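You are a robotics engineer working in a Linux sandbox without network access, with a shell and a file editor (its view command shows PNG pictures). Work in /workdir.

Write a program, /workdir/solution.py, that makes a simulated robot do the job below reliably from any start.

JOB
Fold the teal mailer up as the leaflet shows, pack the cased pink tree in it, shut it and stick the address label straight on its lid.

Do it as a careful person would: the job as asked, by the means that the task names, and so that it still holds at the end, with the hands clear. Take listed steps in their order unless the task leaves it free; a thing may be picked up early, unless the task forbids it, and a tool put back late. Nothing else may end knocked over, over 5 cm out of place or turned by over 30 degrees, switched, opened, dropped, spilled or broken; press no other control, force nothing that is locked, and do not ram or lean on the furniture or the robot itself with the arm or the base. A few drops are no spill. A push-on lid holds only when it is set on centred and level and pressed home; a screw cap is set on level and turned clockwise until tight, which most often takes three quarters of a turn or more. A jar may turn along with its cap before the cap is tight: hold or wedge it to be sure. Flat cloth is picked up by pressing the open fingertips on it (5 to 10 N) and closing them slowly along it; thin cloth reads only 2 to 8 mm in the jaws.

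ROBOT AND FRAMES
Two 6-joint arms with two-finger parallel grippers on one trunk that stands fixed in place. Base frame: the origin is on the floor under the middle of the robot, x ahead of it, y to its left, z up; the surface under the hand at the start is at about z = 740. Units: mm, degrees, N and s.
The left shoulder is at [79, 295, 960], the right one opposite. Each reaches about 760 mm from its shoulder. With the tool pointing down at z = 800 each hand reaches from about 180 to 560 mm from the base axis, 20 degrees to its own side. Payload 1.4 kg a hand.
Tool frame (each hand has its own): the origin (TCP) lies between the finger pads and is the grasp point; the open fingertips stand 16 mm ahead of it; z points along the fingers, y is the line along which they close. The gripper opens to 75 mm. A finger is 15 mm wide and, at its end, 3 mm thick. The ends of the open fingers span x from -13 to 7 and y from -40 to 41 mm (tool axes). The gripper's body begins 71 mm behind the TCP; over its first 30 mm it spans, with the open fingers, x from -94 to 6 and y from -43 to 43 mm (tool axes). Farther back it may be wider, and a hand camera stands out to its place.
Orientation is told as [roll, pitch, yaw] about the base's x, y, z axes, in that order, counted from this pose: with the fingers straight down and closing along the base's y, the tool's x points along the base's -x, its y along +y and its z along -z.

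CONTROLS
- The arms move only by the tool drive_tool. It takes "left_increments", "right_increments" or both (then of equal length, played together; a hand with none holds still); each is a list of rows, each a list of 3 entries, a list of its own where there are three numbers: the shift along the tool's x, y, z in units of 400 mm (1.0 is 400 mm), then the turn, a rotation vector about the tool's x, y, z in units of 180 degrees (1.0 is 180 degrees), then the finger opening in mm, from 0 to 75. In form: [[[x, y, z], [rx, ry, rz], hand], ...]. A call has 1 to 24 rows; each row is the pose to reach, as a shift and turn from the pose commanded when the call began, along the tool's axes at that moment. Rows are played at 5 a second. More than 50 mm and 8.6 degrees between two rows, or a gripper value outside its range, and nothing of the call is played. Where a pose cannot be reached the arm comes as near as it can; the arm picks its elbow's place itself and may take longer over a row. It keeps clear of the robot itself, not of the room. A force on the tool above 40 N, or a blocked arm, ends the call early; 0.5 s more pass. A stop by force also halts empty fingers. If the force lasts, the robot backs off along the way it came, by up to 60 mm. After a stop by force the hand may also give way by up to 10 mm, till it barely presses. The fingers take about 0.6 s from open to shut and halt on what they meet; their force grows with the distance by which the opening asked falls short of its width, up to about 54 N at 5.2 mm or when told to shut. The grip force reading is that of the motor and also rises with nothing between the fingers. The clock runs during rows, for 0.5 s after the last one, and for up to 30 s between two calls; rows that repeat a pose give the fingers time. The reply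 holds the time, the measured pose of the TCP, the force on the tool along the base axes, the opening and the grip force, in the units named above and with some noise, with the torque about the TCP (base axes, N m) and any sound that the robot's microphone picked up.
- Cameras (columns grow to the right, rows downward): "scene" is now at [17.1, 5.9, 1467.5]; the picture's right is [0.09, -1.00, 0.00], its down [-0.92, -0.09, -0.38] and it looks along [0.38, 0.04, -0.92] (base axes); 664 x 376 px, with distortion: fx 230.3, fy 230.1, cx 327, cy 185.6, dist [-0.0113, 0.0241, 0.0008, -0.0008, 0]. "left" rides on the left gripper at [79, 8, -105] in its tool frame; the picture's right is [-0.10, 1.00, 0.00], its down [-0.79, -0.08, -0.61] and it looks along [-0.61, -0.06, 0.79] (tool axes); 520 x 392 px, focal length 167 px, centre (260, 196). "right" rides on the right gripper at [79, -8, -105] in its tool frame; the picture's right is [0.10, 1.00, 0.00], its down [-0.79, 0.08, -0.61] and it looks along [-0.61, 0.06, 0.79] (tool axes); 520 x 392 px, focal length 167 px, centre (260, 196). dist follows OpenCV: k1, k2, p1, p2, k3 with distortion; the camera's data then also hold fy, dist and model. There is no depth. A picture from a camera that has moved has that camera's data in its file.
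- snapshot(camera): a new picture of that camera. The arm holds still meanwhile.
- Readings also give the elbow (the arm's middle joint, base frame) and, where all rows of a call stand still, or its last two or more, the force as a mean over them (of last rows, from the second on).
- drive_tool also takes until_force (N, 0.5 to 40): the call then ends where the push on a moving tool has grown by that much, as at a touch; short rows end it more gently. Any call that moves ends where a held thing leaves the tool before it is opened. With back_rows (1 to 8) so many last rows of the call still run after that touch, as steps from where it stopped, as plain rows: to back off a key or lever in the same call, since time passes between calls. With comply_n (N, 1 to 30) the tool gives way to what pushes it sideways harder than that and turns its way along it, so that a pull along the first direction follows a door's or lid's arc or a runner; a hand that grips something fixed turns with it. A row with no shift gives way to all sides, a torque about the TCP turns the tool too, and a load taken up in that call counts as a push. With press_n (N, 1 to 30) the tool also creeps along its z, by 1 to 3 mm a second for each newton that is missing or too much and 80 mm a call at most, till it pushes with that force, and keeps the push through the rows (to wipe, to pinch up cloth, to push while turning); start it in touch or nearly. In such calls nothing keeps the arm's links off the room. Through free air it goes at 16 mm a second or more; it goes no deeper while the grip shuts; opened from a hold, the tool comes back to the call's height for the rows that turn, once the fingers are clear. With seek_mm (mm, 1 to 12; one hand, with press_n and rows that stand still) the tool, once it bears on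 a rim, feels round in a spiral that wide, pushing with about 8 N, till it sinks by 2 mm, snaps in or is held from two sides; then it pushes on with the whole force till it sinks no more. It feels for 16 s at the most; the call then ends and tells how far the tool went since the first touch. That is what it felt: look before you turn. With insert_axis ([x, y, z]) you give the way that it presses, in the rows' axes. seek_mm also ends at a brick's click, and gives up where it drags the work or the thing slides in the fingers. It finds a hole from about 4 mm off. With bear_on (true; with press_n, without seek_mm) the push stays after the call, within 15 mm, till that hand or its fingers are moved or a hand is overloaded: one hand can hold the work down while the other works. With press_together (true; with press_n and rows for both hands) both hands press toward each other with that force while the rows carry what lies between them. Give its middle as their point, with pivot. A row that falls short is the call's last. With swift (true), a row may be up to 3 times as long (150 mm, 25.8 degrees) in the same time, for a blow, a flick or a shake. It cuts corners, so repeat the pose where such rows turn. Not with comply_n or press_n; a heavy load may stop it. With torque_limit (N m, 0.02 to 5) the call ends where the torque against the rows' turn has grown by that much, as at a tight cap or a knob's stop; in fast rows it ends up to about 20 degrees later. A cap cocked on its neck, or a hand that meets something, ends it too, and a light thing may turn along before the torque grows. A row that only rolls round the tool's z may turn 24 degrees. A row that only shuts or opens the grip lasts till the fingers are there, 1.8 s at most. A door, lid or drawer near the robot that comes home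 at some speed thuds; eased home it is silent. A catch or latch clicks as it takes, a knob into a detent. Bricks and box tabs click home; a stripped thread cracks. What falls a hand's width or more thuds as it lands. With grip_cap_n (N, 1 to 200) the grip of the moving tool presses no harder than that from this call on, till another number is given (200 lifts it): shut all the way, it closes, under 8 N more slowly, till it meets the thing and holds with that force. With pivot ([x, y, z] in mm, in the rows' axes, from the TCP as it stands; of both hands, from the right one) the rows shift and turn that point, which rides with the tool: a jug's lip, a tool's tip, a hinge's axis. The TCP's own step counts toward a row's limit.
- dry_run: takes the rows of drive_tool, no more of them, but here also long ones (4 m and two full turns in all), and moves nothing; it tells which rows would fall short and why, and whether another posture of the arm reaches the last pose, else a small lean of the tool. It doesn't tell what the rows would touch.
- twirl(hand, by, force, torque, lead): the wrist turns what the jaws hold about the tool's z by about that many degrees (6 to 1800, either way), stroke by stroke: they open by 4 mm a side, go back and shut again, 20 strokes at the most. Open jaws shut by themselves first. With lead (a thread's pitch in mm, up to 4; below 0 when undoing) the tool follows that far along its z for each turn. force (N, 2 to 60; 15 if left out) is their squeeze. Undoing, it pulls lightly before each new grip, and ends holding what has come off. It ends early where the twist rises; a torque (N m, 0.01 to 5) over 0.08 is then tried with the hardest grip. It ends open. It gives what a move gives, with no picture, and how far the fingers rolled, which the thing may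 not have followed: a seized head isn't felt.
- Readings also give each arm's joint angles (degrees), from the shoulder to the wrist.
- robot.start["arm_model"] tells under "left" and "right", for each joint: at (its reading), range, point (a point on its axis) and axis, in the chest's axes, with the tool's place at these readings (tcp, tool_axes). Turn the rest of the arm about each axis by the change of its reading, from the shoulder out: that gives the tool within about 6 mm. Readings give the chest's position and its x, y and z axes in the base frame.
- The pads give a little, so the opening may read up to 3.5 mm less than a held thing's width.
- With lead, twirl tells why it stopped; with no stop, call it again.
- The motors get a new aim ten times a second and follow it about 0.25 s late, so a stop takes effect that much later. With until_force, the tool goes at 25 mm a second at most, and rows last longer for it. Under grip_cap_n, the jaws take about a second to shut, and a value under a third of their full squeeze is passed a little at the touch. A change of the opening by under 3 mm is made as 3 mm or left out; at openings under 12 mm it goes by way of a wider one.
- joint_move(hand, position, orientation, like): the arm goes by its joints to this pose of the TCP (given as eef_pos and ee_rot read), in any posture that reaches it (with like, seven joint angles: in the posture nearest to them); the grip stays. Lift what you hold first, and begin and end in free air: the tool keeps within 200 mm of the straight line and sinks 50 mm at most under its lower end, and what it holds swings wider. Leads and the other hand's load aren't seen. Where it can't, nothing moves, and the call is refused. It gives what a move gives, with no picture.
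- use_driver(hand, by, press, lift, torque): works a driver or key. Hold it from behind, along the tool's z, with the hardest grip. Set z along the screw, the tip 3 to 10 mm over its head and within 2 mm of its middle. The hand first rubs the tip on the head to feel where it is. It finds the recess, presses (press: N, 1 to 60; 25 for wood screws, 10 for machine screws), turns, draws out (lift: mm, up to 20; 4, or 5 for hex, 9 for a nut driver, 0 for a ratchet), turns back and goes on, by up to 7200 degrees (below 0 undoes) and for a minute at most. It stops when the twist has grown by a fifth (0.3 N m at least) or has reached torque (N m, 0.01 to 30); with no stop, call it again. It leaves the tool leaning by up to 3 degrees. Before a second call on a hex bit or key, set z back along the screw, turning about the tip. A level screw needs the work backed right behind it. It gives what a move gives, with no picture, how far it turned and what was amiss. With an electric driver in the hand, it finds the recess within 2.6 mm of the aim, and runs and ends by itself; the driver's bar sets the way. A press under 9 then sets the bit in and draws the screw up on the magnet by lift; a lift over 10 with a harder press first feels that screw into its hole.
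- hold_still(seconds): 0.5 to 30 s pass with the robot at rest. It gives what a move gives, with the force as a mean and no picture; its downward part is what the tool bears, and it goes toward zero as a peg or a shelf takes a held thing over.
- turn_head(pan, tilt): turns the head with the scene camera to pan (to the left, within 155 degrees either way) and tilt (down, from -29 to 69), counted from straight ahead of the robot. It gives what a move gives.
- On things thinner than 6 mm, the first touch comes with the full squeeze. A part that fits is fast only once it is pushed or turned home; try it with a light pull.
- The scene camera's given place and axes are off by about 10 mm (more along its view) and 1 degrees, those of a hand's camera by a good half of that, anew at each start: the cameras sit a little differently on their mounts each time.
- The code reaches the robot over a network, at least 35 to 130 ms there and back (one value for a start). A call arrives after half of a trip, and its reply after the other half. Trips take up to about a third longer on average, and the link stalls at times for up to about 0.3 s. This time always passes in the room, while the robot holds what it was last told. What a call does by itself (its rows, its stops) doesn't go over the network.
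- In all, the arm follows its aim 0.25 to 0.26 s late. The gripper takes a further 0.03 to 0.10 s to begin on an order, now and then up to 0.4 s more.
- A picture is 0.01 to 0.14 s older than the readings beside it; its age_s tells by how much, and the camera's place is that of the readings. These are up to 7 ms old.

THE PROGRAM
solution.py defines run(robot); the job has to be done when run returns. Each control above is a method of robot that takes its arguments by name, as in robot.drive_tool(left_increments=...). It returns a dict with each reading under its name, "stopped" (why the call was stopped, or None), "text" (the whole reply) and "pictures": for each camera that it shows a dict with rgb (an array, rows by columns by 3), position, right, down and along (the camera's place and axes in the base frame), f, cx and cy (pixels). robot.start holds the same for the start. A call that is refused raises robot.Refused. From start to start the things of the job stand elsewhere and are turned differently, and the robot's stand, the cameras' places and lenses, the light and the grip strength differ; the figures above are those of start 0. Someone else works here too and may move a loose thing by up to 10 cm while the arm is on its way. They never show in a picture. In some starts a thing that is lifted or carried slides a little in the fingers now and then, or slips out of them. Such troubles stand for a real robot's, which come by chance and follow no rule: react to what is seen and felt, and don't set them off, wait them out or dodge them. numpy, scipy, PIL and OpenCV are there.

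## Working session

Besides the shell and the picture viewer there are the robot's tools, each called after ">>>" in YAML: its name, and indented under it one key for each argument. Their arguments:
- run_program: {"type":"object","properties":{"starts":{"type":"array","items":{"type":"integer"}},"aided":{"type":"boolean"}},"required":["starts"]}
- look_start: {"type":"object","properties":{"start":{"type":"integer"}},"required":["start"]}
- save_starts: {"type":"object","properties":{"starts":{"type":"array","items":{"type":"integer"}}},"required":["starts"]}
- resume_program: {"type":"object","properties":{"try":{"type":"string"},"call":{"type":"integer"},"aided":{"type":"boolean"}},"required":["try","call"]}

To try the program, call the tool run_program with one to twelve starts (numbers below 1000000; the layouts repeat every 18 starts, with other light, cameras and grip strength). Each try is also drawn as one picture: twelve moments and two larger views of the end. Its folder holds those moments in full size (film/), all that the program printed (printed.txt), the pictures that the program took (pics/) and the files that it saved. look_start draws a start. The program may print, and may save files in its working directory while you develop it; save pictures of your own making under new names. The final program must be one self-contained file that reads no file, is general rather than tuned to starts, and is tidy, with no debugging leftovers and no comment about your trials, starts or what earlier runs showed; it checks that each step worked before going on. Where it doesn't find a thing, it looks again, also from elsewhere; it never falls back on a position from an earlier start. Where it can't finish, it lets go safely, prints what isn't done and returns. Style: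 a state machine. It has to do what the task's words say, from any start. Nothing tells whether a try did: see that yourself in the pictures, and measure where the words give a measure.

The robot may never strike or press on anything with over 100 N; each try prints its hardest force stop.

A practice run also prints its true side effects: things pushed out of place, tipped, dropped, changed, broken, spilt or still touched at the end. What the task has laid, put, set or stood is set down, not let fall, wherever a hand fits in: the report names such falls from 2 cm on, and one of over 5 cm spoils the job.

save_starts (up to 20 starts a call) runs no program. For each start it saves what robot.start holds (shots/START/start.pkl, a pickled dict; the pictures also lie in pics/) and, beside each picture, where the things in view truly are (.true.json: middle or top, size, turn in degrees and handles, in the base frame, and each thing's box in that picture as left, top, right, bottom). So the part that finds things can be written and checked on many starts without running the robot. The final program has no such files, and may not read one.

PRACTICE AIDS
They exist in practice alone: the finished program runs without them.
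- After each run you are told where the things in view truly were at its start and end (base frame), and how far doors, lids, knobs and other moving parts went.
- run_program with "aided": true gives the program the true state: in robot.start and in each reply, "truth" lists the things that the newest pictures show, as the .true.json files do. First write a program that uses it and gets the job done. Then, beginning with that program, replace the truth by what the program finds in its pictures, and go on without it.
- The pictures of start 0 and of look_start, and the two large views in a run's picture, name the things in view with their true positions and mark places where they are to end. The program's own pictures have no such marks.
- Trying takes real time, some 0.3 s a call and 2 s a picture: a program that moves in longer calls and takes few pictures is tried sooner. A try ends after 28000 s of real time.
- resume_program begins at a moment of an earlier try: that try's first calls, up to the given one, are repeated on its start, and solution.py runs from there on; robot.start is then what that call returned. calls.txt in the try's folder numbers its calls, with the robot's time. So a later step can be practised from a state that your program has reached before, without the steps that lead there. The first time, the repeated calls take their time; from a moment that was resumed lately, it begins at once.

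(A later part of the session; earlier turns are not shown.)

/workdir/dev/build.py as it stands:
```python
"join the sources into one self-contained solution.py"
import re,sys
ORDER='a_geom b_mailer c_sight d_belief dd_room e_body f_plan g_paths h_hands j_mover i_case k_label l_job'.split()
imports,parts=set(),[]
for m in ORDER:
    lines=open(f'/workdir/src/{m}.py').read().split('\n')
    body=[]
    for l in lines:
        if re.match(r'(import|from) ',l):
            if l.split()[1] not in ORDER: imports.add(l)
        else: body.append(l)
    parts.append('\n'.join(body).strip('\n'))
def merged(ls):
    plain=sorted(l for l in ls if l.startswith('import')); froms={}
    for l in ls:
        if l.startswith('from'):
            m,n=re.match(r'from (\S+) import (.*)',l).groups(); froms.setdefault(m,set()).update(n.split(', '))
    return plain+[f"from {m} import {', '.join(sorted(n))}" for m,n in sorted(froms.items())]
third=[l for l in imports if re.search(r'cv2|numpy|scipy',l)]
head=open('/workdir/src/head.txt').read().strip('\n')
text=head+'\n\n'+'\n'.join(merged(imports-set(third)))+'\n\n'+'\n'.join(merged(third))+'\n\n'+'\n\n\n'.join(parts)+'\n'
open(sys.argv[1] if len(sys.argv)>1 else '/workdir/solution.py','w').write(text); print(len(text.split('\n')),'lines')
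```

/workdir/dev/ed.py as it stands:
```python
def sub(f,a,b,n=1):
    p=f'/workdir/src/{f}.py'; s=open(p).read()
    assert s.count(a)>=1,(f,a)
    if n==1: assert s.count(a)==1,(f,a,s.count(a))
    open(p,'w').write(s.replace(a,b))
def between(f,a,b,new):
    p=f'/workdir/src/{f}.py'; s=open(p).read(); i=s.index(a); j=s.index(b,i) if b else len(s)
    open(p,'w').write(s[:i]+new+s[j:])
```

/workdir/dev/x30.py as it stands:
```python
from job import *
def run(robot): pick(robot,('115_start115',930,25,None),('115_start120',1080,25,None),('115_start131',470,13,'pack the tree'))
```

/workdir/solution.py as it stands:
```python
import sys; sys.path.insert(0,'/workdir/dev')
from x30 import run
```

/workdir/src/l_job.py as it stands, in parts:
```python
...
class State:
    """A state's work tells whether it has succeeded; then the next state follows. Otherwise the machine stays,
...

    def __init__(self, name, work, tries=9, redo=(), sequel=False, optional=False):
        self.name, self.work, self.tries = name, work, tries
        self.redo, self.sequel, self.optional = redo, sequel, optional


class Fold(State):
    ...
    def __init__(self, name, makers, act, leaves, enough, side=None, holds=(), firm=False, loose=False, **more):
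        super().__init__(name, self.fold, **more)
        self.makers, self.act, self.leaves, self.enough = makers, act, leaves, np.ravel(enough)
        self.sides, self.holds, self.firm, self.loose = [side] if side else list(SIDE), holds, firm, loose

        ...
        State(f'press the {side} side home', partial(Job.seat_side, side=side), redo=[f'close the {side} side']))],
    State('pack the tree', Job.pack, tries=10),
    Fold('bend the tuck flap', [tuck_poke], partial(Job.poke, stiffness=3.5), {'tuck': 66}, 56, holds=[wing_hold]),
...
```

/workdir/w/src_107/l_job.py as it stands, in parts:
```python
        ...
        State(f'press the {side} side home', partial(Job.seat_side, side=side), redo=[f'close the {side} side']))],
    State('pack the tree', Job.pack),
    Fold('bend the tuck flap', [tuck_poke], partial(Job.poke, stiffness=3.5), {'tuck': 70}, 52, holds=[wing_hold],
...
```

>>> resume_program:
  try: "115_start115"
  call: 930
  aided: true

```text
start 115: the program ran to its end; ended at 1656 s after 55 calls; force stops 0; side effects: none; picture: runs/116_start115/film.png
truly, at the start (base frame, mm): teal mailer middle [450.0, 137.0, 741.0], turned 168.0 degrees; cased pink tree middle [419.0, 338.0, 760.0], turned 178.0 degrees; teal mailer inside top [450.0, 133.0, 743.0], turned 168.0 degrees; address label middle [310.0, -298.0, 815.0], turned -86.0 degrees; teal mailer right lid wing middle [318.0, -14.0, 741.0], turned to 0.0 degrees (shut 90.0, open 0.0); teal mailer right back ear middle [324.0, 75.0, 741.0], turned to 0.0 degrees (shut 90.0, open 0.0); teal mailer right front ear middle [360.0, 245.0, 741.0], turned to -0.0 degrees (shut 90.0, open 0.0); teal mailer lid middle [414.0, -34.0, 741.0], turned to -0.0 degrees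 (shut 90.0, open 0.0); teal mailer tuck flap middle [397.0, -115.0, 741.0], turned to -0.0 degrees (shut 90.0, open 0.0); teal mailer right wall top middle [304.0, 168.0, 741.0], turned to 0.0 degrees (shut 90.0, open 0.0); teal mailer right outer wall middle [335.0, 161.0, 741.0], turned to -0.0 degrees (shut 90.0, open 0.0); teal mailer right inner wall middle [273.0, 175.0, 741.0], turned to 0.0 degrees (shut 90.0, open 0.0); teal mailer back wall middle [432.0, 51.0, 741.0], turned to -0.0 degrees (shut 90.0, open 0.0); yellow citrine tree middle [306.0, 425.0, 772.0], turned -90.0 degrees; teal mailer front wall middle [468.0, 223.0, 741.0], turned to 0.0 degrees (shut 90.0, open 0.0); blue sodalite tree middle [386.0, 425.0, 772.0], turned -90.0 degrees
truly, at the end (base frame, mm): address label middle [387.0, -25.0, 799.0], turned -61.0 degrees; yellow citrine tree middle [306.0, 425.0, 772.0], turned -90.0 degrees; blue sodalite tree middle [386.0, 425.0, 772.0], turned -90.0 degrees; purple amethyst tree middle [351.0, 485.0, 772.0], turned -90.0 degrees; orange carnelian tree middle [271.0, 485.0, 772.0], turned -90.0 degrees; stepped side middle [383.0, 551.0, 850.0], turned -90.0 degrees; green aventurine tree middle [436.0, 485.0, 772.0], turned -90.0 degrees; label feeder middle [350.0, -295.0, 777.0], turned -86.0 degrees; red garnet tree middle [471.0, 425.0, 772.0], turned -90.0 degrees; stepped side middle [383.0, 599.0, 850.0], turned -90.0 degrees; slotted block middle [383.0, 575.0, 750.0], turned -90.0 degrees; teal mailer left wall top middle [336.0, 67.0, 800.0], turned to 79.8 degrees (shut 90.0, open 0.0); teal mailer right wall top middle [415.0, -84.0, 800.0], turned to 79.5 degrees (shut 90.0, open 0.0); teal mailer left outer wall middle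 [334.0, 70.0, 771.0], turned to 89.6 degrees (shut 90.0, open 0.0); teal mailer left lid wing middle [343.0, 62.0, 776.0], turned to 89.0 degrees (shut 90.0, open 0.0); teal mailer left inner wall middle [337.0, 64.0, 772.0], turned to 99.4 degrees (shut 90.0, open 0.0)
truly, parts that move: teal mailer right lid wing turns from 90 (shut) to 0 (open) degrees: 0 at the start, 0 to 155.6 on the way, 89.1 at the end; teal mailer right back ear turns from 90 (shut) to 0 (open) degrees: 0 at the start, 0 to 136.9 on the way, 89.5 at the end; teal mailer right front ear turns from 90 (shut) to 0 (open) degrees: -0 at the start, -2.1 to 133.2 on the way, 89.5 at the end; teal mailer lid turns from 90 (shut) to 0 (open) degrees: -0 at the start, -1.3 to 95.4 on the way, 95.2 at the end; teal mailer tuck flap turns from 90 (shut) to 0 (open) degrees: -0 at the start, -0 to 123.6 on the way, 83.8 at the end; teal mailer right wall top turns from 90 (shut) to 0 (open) degrees: 0 at the start, 0 to 90.4 on the way, 79.5 at the end; teal mailer right outer wall turns from 90 (shut) to 0 (open) degrees: -0 at the start, -0.6 to 90.5 on the way, 89.6 at the end; teal mailer right inner wall turns from 90 (shut) to 0 (open) degrees: 0 at the start, 0 to 113.2 on the way, 99.7 at the end
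resuming ('115_start115', 930, 25, None) 0.2236067977500298
930-941 [25] take the label: True | front ?/89 back ?/91 lid ?/91 tuck ?/89 Lfear ?/90 Lbear ?/90 Louter ?/90 Ltop ?/80 Linner ?/100 Lwing ?/89 Rfear 90/90 Rbear ?/90 Router 90/90 Rtop 80/80 Rinner ?/100 Rwing ?/89 | box 375 -10 28 est 381 -3 30 30s 150M
941-962 [26] lay the label on the lid: True | Lbear 90/90 Ltop 80/80 | box 376 -9 28 est 379 -3 30 70s 163M
962-985 [27] press the label down: True | Louter 90/90 Linner 99/100 Lwing 89/89 | box 375 -8 28 est 379 -3 30 33s 163M
The mailer is folded, packed, shut and labelled.
```

>>> resume_program:
  try: "115_start120"
  call: 1080
  aided: true

```text
start 120: the program ran to its end; ended at 2055 s after 61 calls; force stops 1, the hardest at 40 N; side effects: none; picture: runs/117_start120/film.png
truly, at the start (base frame, mm): teal mailer middle [362.0, 139.0, 741.0], turned -105.0 degrees; cased pink tree middle [374.0, 405.0, 760.0], turned -164.0 degrees; teal mailer inside top [366.0, 138.0, 743.0], turned -105.0 degrees; address label middle [383.0, -198.0, 815.0], turned -103.0 degrees; teal mailer right inner wall middle [315.0, -37.0, 741.0], turned to 0.0 degrees (shut 90.0, open 0.0); teal mailer right wall top middle [323.0, -6.0, 741.0], turned to 0.0 degrees (shut 90.0, open 0.0); teal mailer right outer wall middle [332.0, 25.0, 741.0], turned to -0.0 degrees (shut 90.0, open 0.0); teal mailer right front ear middle [250.0, 54.0, 741.0], turned to -0.0 degrees (shut 90.0, open 0.0); teal mailer right back ear middle [417.0, 9.0, 741.0], turned to 0.0 degrees (shut 90.0, open 0.0); teal mailer left front ear middle [308.0, 269.0, 741.0], turned to -0.0 degrees (shut 90.0, open 0.0); teal mailer front wall middle [278.0, 162.0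, 741.0], turned to 0.0 degrees (shut 90.0, open 0.0); teal mailer left outer wall middle [393.0, 252.0, 741.0], turned to -0.0 degrees (shut 90.0, open 0.0); teal mailer left wall top middle [402.0, 283.0, 741.0], turned to 0.0 degrees (shut 90.0, open 0.0); label feeder middle [422.0, -207.0, 777.0], turned -103.0 degrees; teal mailer left inner wall middle [410.0, 314.0, 741.0], turned to 0.0 degrees (shut 90.0, open 0.0); teal mailer back wall middle [447.0, 116.0, 741.0], turned to -0.0 degrees (shut 90.0, open 0.0)
truly, at the end (base frame, mm): address label middle [371.0, -21.0, 799.0], turned -70.0 degrees; yellow citrine tree middle [306.0, 525.0, 772.0], turned -90.0 degrees; blue sodalite tree middle [386.0, 525.0, 772.0], turned -90.0 degrees; orange carnelian tree middle [271.0, 585.0, 772.0], turned -90.0 degrees; purple amethyst tree middle [351.0, 585.0, 772.0], turned -90.0 degrees; red garnet tree middle [471.0, 525.0, 772.0], turned -90.0 degrees; green aventurine tree middle [436.0, 585.0, 772.0], turned -90.0 degrees; stepped side middle [383.0, 651.0, 850.0], turned -90.0 degrees; label feeder middle [422.0, -207.0, 777.0], turned -103.0 degrees; stepped side middle [383.0, 699.0, 850.0], turned -90.0 degrees; new roller middle [431.0, -650.0, 766.0], turned -90.0 degrees; roller cradle middle [431.0, -645.0, 752.0], turned -90.0 degrees; slotted block middle [383.0, 675.0, 750.0], turned -90.0 degrees; teal mailer right wall top middle [390.0, -89.0, 800.0], turned to 80.5 degrees (shut 90.0, open 0.0); teal mailer right outer wall middle [392.0, -92.0, 771.0], turned to 89.6 degrees (shut 90.0, open 0.0); scrap tray middle [551.0, -635.0, 754.0], turned -90.0 degrees
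truly, parts that move: teal mailer right inner wall turns from 90 (shut) to 0 (open) degrees: 0 at the start, 0 to 111.6 on the way, 98.7 at the end; teal mailer right wall top turns from 90 (shut) to 0 (open) degrees: 0 at the start, -0.1 to 98.3 on the way, 80.5 at the end; teal mailer right outer wall turns from 90 (shut) to 0 (open) degrees: -0 at the start, -0.1 to 90.5 on the way, 89.6 at the end; teal mailer right front ear turns from 90 (shut) to 0 (open) degrees: -0 at the start, -2.8 to 133.2 on the way, 89.5 at the end; teal mailer right back ear turns from 90 (shut) to 0 (open) degrees: 0 at the start, 0 to 137.8 on the way, 89.5 at the end; teal mailer left front ear turns from 90 (shut) to 0 (open) degrees: -0 at the start, -2.8 to 139.2 on the way, 89.5 at the end; teal mailer front wall turns from 90 (shut) to 0 (open) degrees: 0 at the start, 0 to 136.6 on the way, 88.9 at the end; teal mailer left outer wall turns from 90 (shut) to 0 (open) degrees: -0 at the start, -0.8 to 90.5 on the way, 89.6 at the end
resuming ('115_start120', 1080, 25, None) 0.10000000000002274
1080-1095 [25] take the label: True | front 89/89 back 86/90 lid 96/91 tuck 83/89 Lfear ?/90 Lbear ?/89 Louter ?/89 Ltop ?/80 Linner ?/100 Lwing ?/89 Rfear 90/89 Rbear 90/89 Router 90/88 Rtop 80/80 Rinner 99/100 Rwing 89/89 | box 360 -13 22 est 363 -19 20 30s 150M
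1095-1113 [26] lay the label on the lid: True |  | est 364 -16 20 75s 163M
   fit 1117 right 0.45 80
1113-1141 [27] press the label down: True |  | est 364 -16 20 39s 163M
The mailer is folded, packed, shut and labelled.
```

```bash
cd /workdir; ls runs | tail -4
```

```text
115_start131
115_start51
116_start115
117_start120
```

```bash
cd /workdir; grep -h "take_label" runs/116_start115/log.txt runs/117_start120/log.txt | grep -v "travel\|settle" | cut -c1-150; echo; grep -n "STOP\|TROUBLE\|False" runs/115_start120/printed.txt runs/115_start51/printed.txt runs/115_start115/printed.txt | grep -v "\[25\]" | cut -c1-220
```

```text
938 r [-226.2 -210.7 74.9] err [0.1 -2.1 0.8] rot [-1 0 0] F [1 -4 0] gap 26>25.9 0N take_label<fetch_label
939 r [-215.8 -214.3 89.1] err [-0.5 -0.7 0.5] rot [-1 0 0] F [2 -8 -1] gap 26>25.9 0N take_label<fetch_label
940 r [-216.2 -214.4 87.5] err [-0.9 -0.8 -1.0] rot [-1 0 0] F [-2 -7 2] gap 0>0.4 57N take_label<fetch_label
941 r [-232.8 -206.0 158.9] err [0.7 -0.6 0.3] rot [-1 -0 0] F [-1 -6 3] gap 0>0.4 57N take_label<fetch_label
1092 r [-72.0 -166.0 71.8] err [0.0 0.5 -0.4] rot [-0 0 0] F [1 -2 -1] gap 26>26.3 0N take_label<fetch_label
1093 r [-69.2 -170.4 83.1] err [-4.0 3.0 -4.1] rot [1 1 0] F [1 -0 1] gap 26>26.3 0N take_label<fetch_label
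1094 r [-59.3 -173.5 92.5] err [5.9 -0.1 5.3] rot [0 -1 -0] F [1 0 -1] gap 0>0.4 47N take_label<fetch_label
1095 r [-81.4 -162.5 157.8] err [0.5 -0.1 0.6] rot [0 -0 -0] F [-0 0 2] gap 0>0.4 48N take_label<fetch_label

runs/115_start120/printed.txt:6:  STOP 83 stopped in row 3 (left hand): the held thing left the tool; the commanded pose is now the measured one
runs/115_start120/printed.txt:9:  advance 116 7 False [365.  87.  25.] 67s
runs/115_start120/printed.txt:12:  STOP 165 stopped in row 3 (right hand): the held thing left the tool; the commanded pose is now the measured one
runs/115_start120/printed.txt:15:173-205 [5] crease the front wall: False | front ?/4 | box 378 48 40 est 380 42 39 79s 460M
runs/115_start120/printed.txt:17:  STOP 226 stopped in row 3 (left hand): the force on the tool passed its limit at 40 N (the readings are from after the stop); the commanded pose is now the measured one
runs/115_start120/printed.txt:18:205-226 [5] crease the front wall: TROUBLE | front 5/4 Rinner 25/26 | box 379 49 40 est 380 42 39 53s 460M
runs/115_start120/printed.txt:23:238-303 [5] crease the front wall: False | front ?/27 | box 440 33 62 est 443 26 60 182s 466M
runs/115_start120/printed.txt:25:  STOP 332 stopped in row 3 (left hand): the held thing left the tool; the commanded pose is now the measured one
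runs/115_start120/printed.txt:36:462-467 [10] fold in the left front ear: TROUBLE | front 81/79 back 62/62 Lbear 77/75 | box 445 28 63 est 448 21 62 16s 466M
runs/115_start120/printed.txt:39:474-480 [10] fold in the left front ear: TROUBLE |  | box 446 28 63 est 448 21 62 17s 466M
runs/115_start120/printed.txt:65:839-841 [19] pack the tree: TROUBLE |  | box 438 235 32 est 446 228 31 3s 466M
runs/115_start120/printed.txt:67:844-846 [19] pack the tree: TROUBLE |  | box 438 235 32 est 447 229 31 15s 466M
runs/115_start120/printed.txt:69:849-851 [19] pack the tree: TROUBLE |  | box 438 235 32 est 447 229 31 3s 466M
runs/115_start120/printed.txt:71:854-864 [19] pack the tree: TROUBLE |  | box 438 235 32 est 447 228 31 18s 466M
runs/115_start120/printed.txt:90:  STOP 1093 stopped in row 3 (right hand): the force on the tool passed its limit at 40 N (the readings are from after the stop); the commanded pose is now the measured one
runs/115_start120/printed.txt:93:  STOP 1113 stopped in row 4 (right hand): the held thing left the tool; the commanded pose is now the measured one
runs/115_start51/printed.txt:8:  STOP 118 stopped in row 3 (left hand): the held thing left the tool; the commanded pose is now the measured one
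runs/115_start51/printed.txt:11:  STOP 149 stopped in row 3 (right hand): the held thing left the tool; the commanded pose is now the measured one
runs/115_start51/printed.txt:15:157-171 [5] crease the front wall: TROUBLE | Rinner 24/24 | box 329 62 1 est 326 60 1 25s 415M
runs/115_start51/printed.txt:19:182-198 [5] crease the front wall: TROUBLE |  | box 330 61 0 est 327 60 0 28s 415M
runs/115_start51/printed.txt:22:  advance 234 6 False [342.  -5.  40.] 64s
runs/115_start51/printed.txt:25:210-296 [5] crease the front wall: False | front ?/18 | box 364 -16 49 est 360 -17 49 225s 467M
runs/115_start51/printed.txt:27:  advance 316 11 False [301.  17.  25.] 51s
runs/115_start51/printed.txt:29:296-338 [5] crease the front wall: TROUBLE | front 17/17 | box 314 51 -24 est 310 51 -23 116s 467M
runs/115_start51/printed.txt:34:  STOP 403 stopped in row 5 (right hand): the held thing left the tool; the commanded pose is now the measured one
runs/115_start51/printed.txt:42:430-488 [7] crease the back wall: False | front ?/71 Rinner ?/29 | box 322 -1 38 TILT 14 est 318 -3 38 200s 476M
runs/115_start51/printed.txt:44:  STOP 514 stopped in row 5 (right hand): the arm was blocked; the commanded pose is now the measured one
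runs/115_start51/printed.txt:45:488-514 [7] crease the back wall: TROUBLE | front ?/80 back 57/14 Rbear 4/0 Rinner 24/24 | box 322 -2 37 est 319 -4 39 81s 476M
runs/115_start51/printed.txt:65:  STOP 802 stopped in row 3 (left hand): the held thing left the tool; the commanded pose is now the measured one
runs/115_start51/printed.txt:66:  STOP 805 stopped in row 3 (left hand): the held thing left the tool; the commanded pose is now the measured one
runs/115_start51/printed.txt:67:  STOP 808 stopped in row 3 (left hand): the held thing left the tool; the commanded pose is now the measured one
runs/115_start51/printed.txt:77:  STOP 957 stopped in row 3 (right hand): the held thing left the tool; the commanded pose is now the measured one
runs/115_start115/printed.txt:6:  advance 89 12 False [403. 100. -61.] 66s
runs/115_start115/printed.txt:7:  advance 114 8 False [361.  42. -20.] 44s
runs/115_start115/printed.txt:10:  STOP 161 stopped in row 3 (left hand): the held thing left the tool; the commanded pose is now the measured one
runs/115_start115/printed.txt:13:  STOP 192 stopped in row 3 (right hand): the held thing left the tool; the commanded pose is now the measured one
runs/115_start115/printed.txt:16:200-238 [5] crease the front wall: False | front ?/22 | box 381 30 19 est 381 35 21 97s 456M
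runs/115_start115/printed.txt:18:  STOP 265 stopped in row 3 (left hand): the held thing left the tool; the commanded pose is now the measured one
runs/115_start115/printed.txt:66:  STOP 942 stopped in row 1 (right hand): the held thing left the tool; the commanded pose is now the measured one
```

View /workdir/runs/117_start120/film.png

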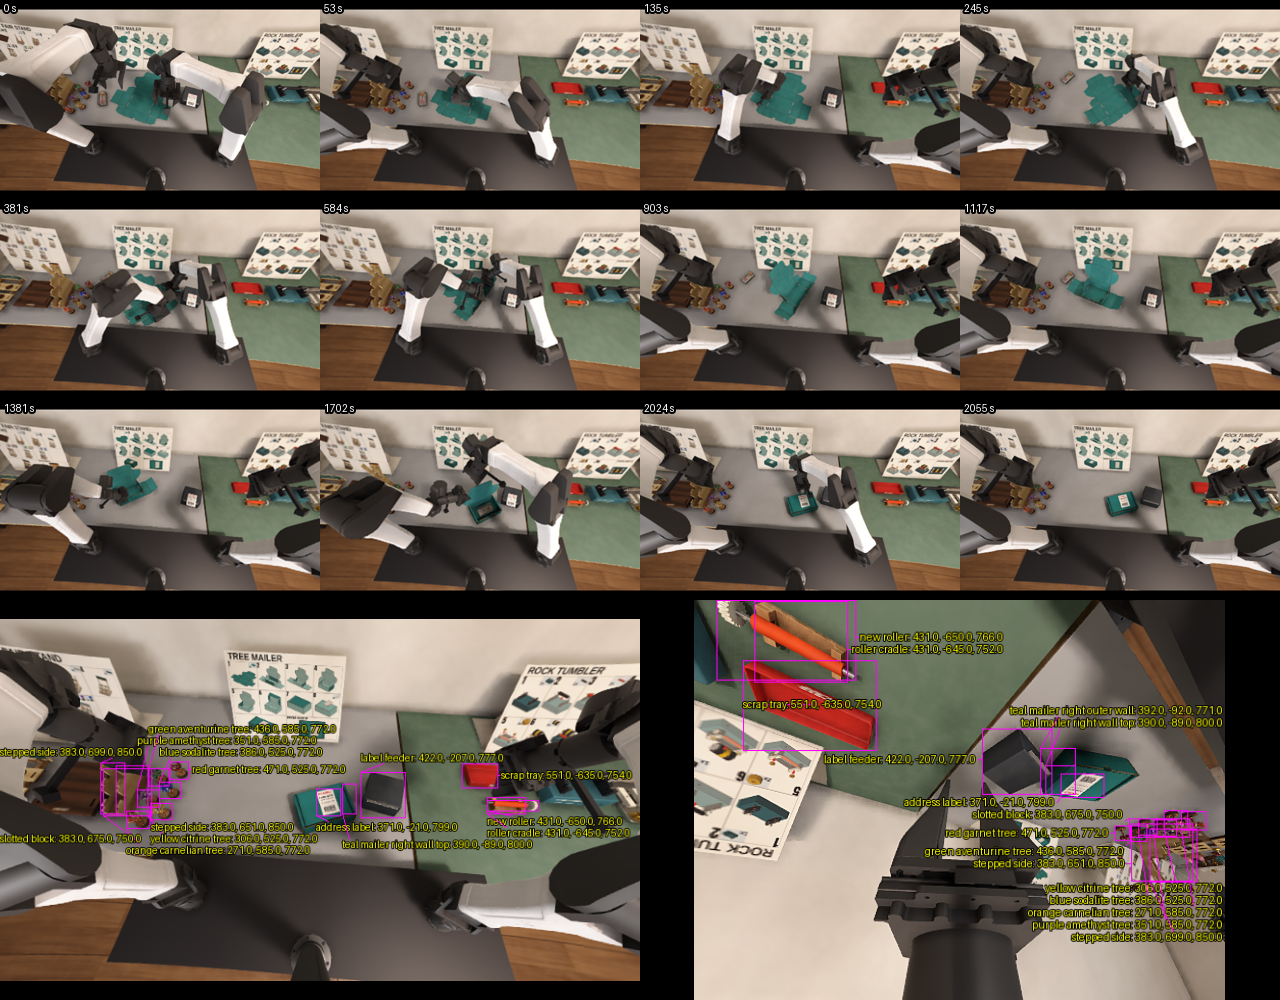

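```bash
cd /workdir; sed -n '14,48p' runs/115_start51/printed.txt | cut -c1-200; echo; sed -n '14,26p;36,42p;64,76p' runs/115_start120/printed.txt | cut -c1-200
```

```text
  !! 171 right hand out of reach, approached as far as the arm can: row 2 (row 2: the arm would meet the robot's body; short by 6.0 mm and 1.0 degrees)
157-171 [5] crease the front wall: TROUBLE | Rinner 24/24 | box 329 62 1 est 326 60 1 25s 415M
crease the front wall: a move ended early: out of reach
  use rr 1 [[90, -17, -2], [90, -17, 47]] hold bottom 64 6 at [327.  60.   1.] 1s
  !! 198 right hand out of reach, approached as far as the arm can: row 2 (row 2: the arm would meet the robot's body; short by 8.0 mm and 2.0 degrees)
182-198 [5] crease the front wall: TROUBLE |  | box 330 61 0 est 327 60 0 28s 415M
crease the front wall: a move ended early: out of reach
  spot [360. -20.  50.] 16s
  advance 234 6 False [342.  -5.  40.] 64s
  advance 254 2 True [358. -19.  51.] 27s
  use ll 2 [[-90, -1, 3], [-90, -1, -47]] hold bottom 0 2 at [359. -19.  51.] 125s
210-296 [5] crease the front wall: False | front ?/18 | box 364 -16 49 est 360 -17 49 225s 467M
  spot [380.  60. -50.] 16s
  advance 316 11 False [301.  17.  25.] 51s
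  !! 338 left hand out of reach, approached as far as the arm can: row 6 (row 6: the arm would meet the other arm; short by 5.0 mm and 2.0 degrees)
296-338 [5] crease the front wall: TROUBLE | front 17/17 | box 314 51 -24 est 310 51 -23 116s 467M
crease the front wall: a move ended early: out of reach
  spot [380.  60. -50.] 16s
  advance 369 4 True [386.  59. -51.] 53s
  use rr 2 [[90, -35, -2], [90, -35, 47]] hold bottom 64 3 at [387.  60. -51.] 78s
  STOP 403 stopped in row 5 (right hand): the held thing left the tool; the commanded pose is now the measured one
351-413 [5] crease the front wall: True | front 37/37 | box 391 59 -51 est 388 59 -51 183s 469M
  use rr 6 [[90, -35, -17], [90, -35, -4]] at [388.  59. -51.] 0s
413-430 [6] raise the front wall: True | front 81/82 | box 396 66 -51 est 392 66 -51 71s 469M
  spot [320.   0.  40.] 16s
  advance 446 10 True [320.   0.  40.] 56s
  use rr 2 [[86, -1, 2], [86, -1, -47]] hold bottom 64 2 at [320.  -2.  40.] 80s
   fit 488 scene left right 0.54 819
430-488 [7] crease the back wall: False | front ?/71 Rinner ?/29 | box 322 -1 38 TILT 14 est 318 -3 38 200s 476M
  use rr 2 [[86, -1, 2], [86, -1, -47]] hold bottom 64 4 at [318.  -3.  38.] 1s
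  STOP 514 stopped in row 5 (right hand): the arm was blocked; the commanded pose is now the measured one
488-514 [7] crease the back wall: TROUBLE | front ?/80 back 57/14 Rbear 4/0 Rinner 24/24 | box 322 -2 37 est 319 -4 39 81s 476M
crease the back wall: a move ended early: stopped in row 5 (right hand): the arm was blocked; the commanded pose is now the measured one
  use ll 3 [[-43, 1, -55], [-82, -37, -18]] hold bottom 0 6 at [313.   5.  27.] 1s
526-563 [8] raise the back wall: True | back ?/58 Lwing 6/7 | box 311 5 29 est 309 4 29 115s 476M

  use ll 2 [[-90, -1, 3], [-90, -1, -47]] hold bottom 0 6 at [379.  41.  40.] 2s
173-205 [5] crease the front wall: False | front ?/4 | box 378 48 40 est 380 42 39 79s 460M
  use ll 2 [[-90, -1, 3], [-90, -1, -47]] hold bottom 64 3 at [380.  42.  39.] 1s
  STOP 226 stopped in row 3 (left hand): the force on the tool passed its limit at 40 N (the readings are from after the stop); the commanded pose is now the measured one
205-226 [5] crease the front wall: TROUBLE | front 5/4 Rinner 25/26 | box 379 49 40 est 380 42 39 53s 460M
crease the front wall: a move ended early: stopped in row 3 (left hand): the force on the tool passed its limit at 40 N (the readings are from after the stop); the commanded pose is now the measured o
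  spot [440.  20.  60.] 16s
  advance 260 4 True [442.  25.  61.] 61s
  use ll 2 [[-90, -17, 3], [-90, -17, -47]] hold bottom 64 5 at [442.  25.  61.] 86s
238-303 [5] crease the front wall: False | front ?/27 | box 440 33 62 est 443 26 60 182s 466M
  use ll 3 [[-90, -25, 3], [-90, -25, -47]] hold bottom 64 0 at [443.  26.  60.] 1s
  STOP 332 stopped in row 3 (left hand): the held thing left the tool; the commanded pose is now the measured one
303-342 [5] crease the front wall: True | front ?/48 | box 440 33 61 est 443 26 60 114s 466M
462-467 [10] fold in the left front ear: TROUBLE | front 81/79 back 62/62 Lbear 77/75 | box 445 28 63 est 448 21 62 16s 466M
fold in the left front ear: no free way for the left hand
  use ll 2 [[-180, 30, 10], [-150, -40, 40]] hold bottom 64 6 at [448.  20.  62.] 2s
474-480 [10] fold in the left front ear: TROUBLE |  | box 446 28 63 est 448 21 62 17s 466M
fold in the left front ear: no free way for the left hand
  spot [440. 180. -20.] 10s
  advance 500 9 True [440. 180. -20.] 45s
785-839 [17] close the right side: True | Lwing 1/3 Rfear ?/90 Rbear ?/89 Router ?/89 Rtop ?/80 Rinner ?/100 | box 438 235 32 est 446 228 31 215s 466M
839-841 [19] pack the tree: TROUBLE |  | box 438 235 32 est 446 228 31 3s 466M
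pack the tree: there is no place where the hands can do it
844-846 [19] pack the tree: TROUBLE |  | box 438 235 32 est 447 229 31 15s 466M
pack the tree: there is no place where the hands can do it
849-851 [19] pack the tree: TROUBLE |  | box 438 235 32 est 447 229 31 3s 466M
pack the tree: there is no place where the hands can do it
854-864 [19] pack the tree: TROUBLE |  | box 438 235 32 est 447 228 31 18s 466M
pack the tree: no hand can move the case
  spot [320. -40.  30.] 7s
   fit 872 left 0.51 69
  advance 886 10 True [320. -40.  30.] 57s
  use ll 4 [[-90, 0, 0], [-90, 0, 0]] at [322. -36.  30.] 71s
```

```bash
cd /workdir/dev; export OMP_NUM_THREADS=1 OPENBLAS_NUM_THREADS=1; python3 - <<'E'
from ed import *
sub('l_job',"def __init__(self, name, work, tries=9,","def __init__(self, name, work, tries=12,")
sub('l_job',"State('pack the tree', Job.pack, tries=10)","State('pack the tree', Job.pack)")
E
cp -r ../src ../w/src_118; python3 build.py /workdir/w/sol_118.py; python3 -c "import h; h.sol('job')"; cat ../solution.py
```

```text
2955 lines
import sys; sys.path.insert(0,'/workdir/dev')
from job import run
```

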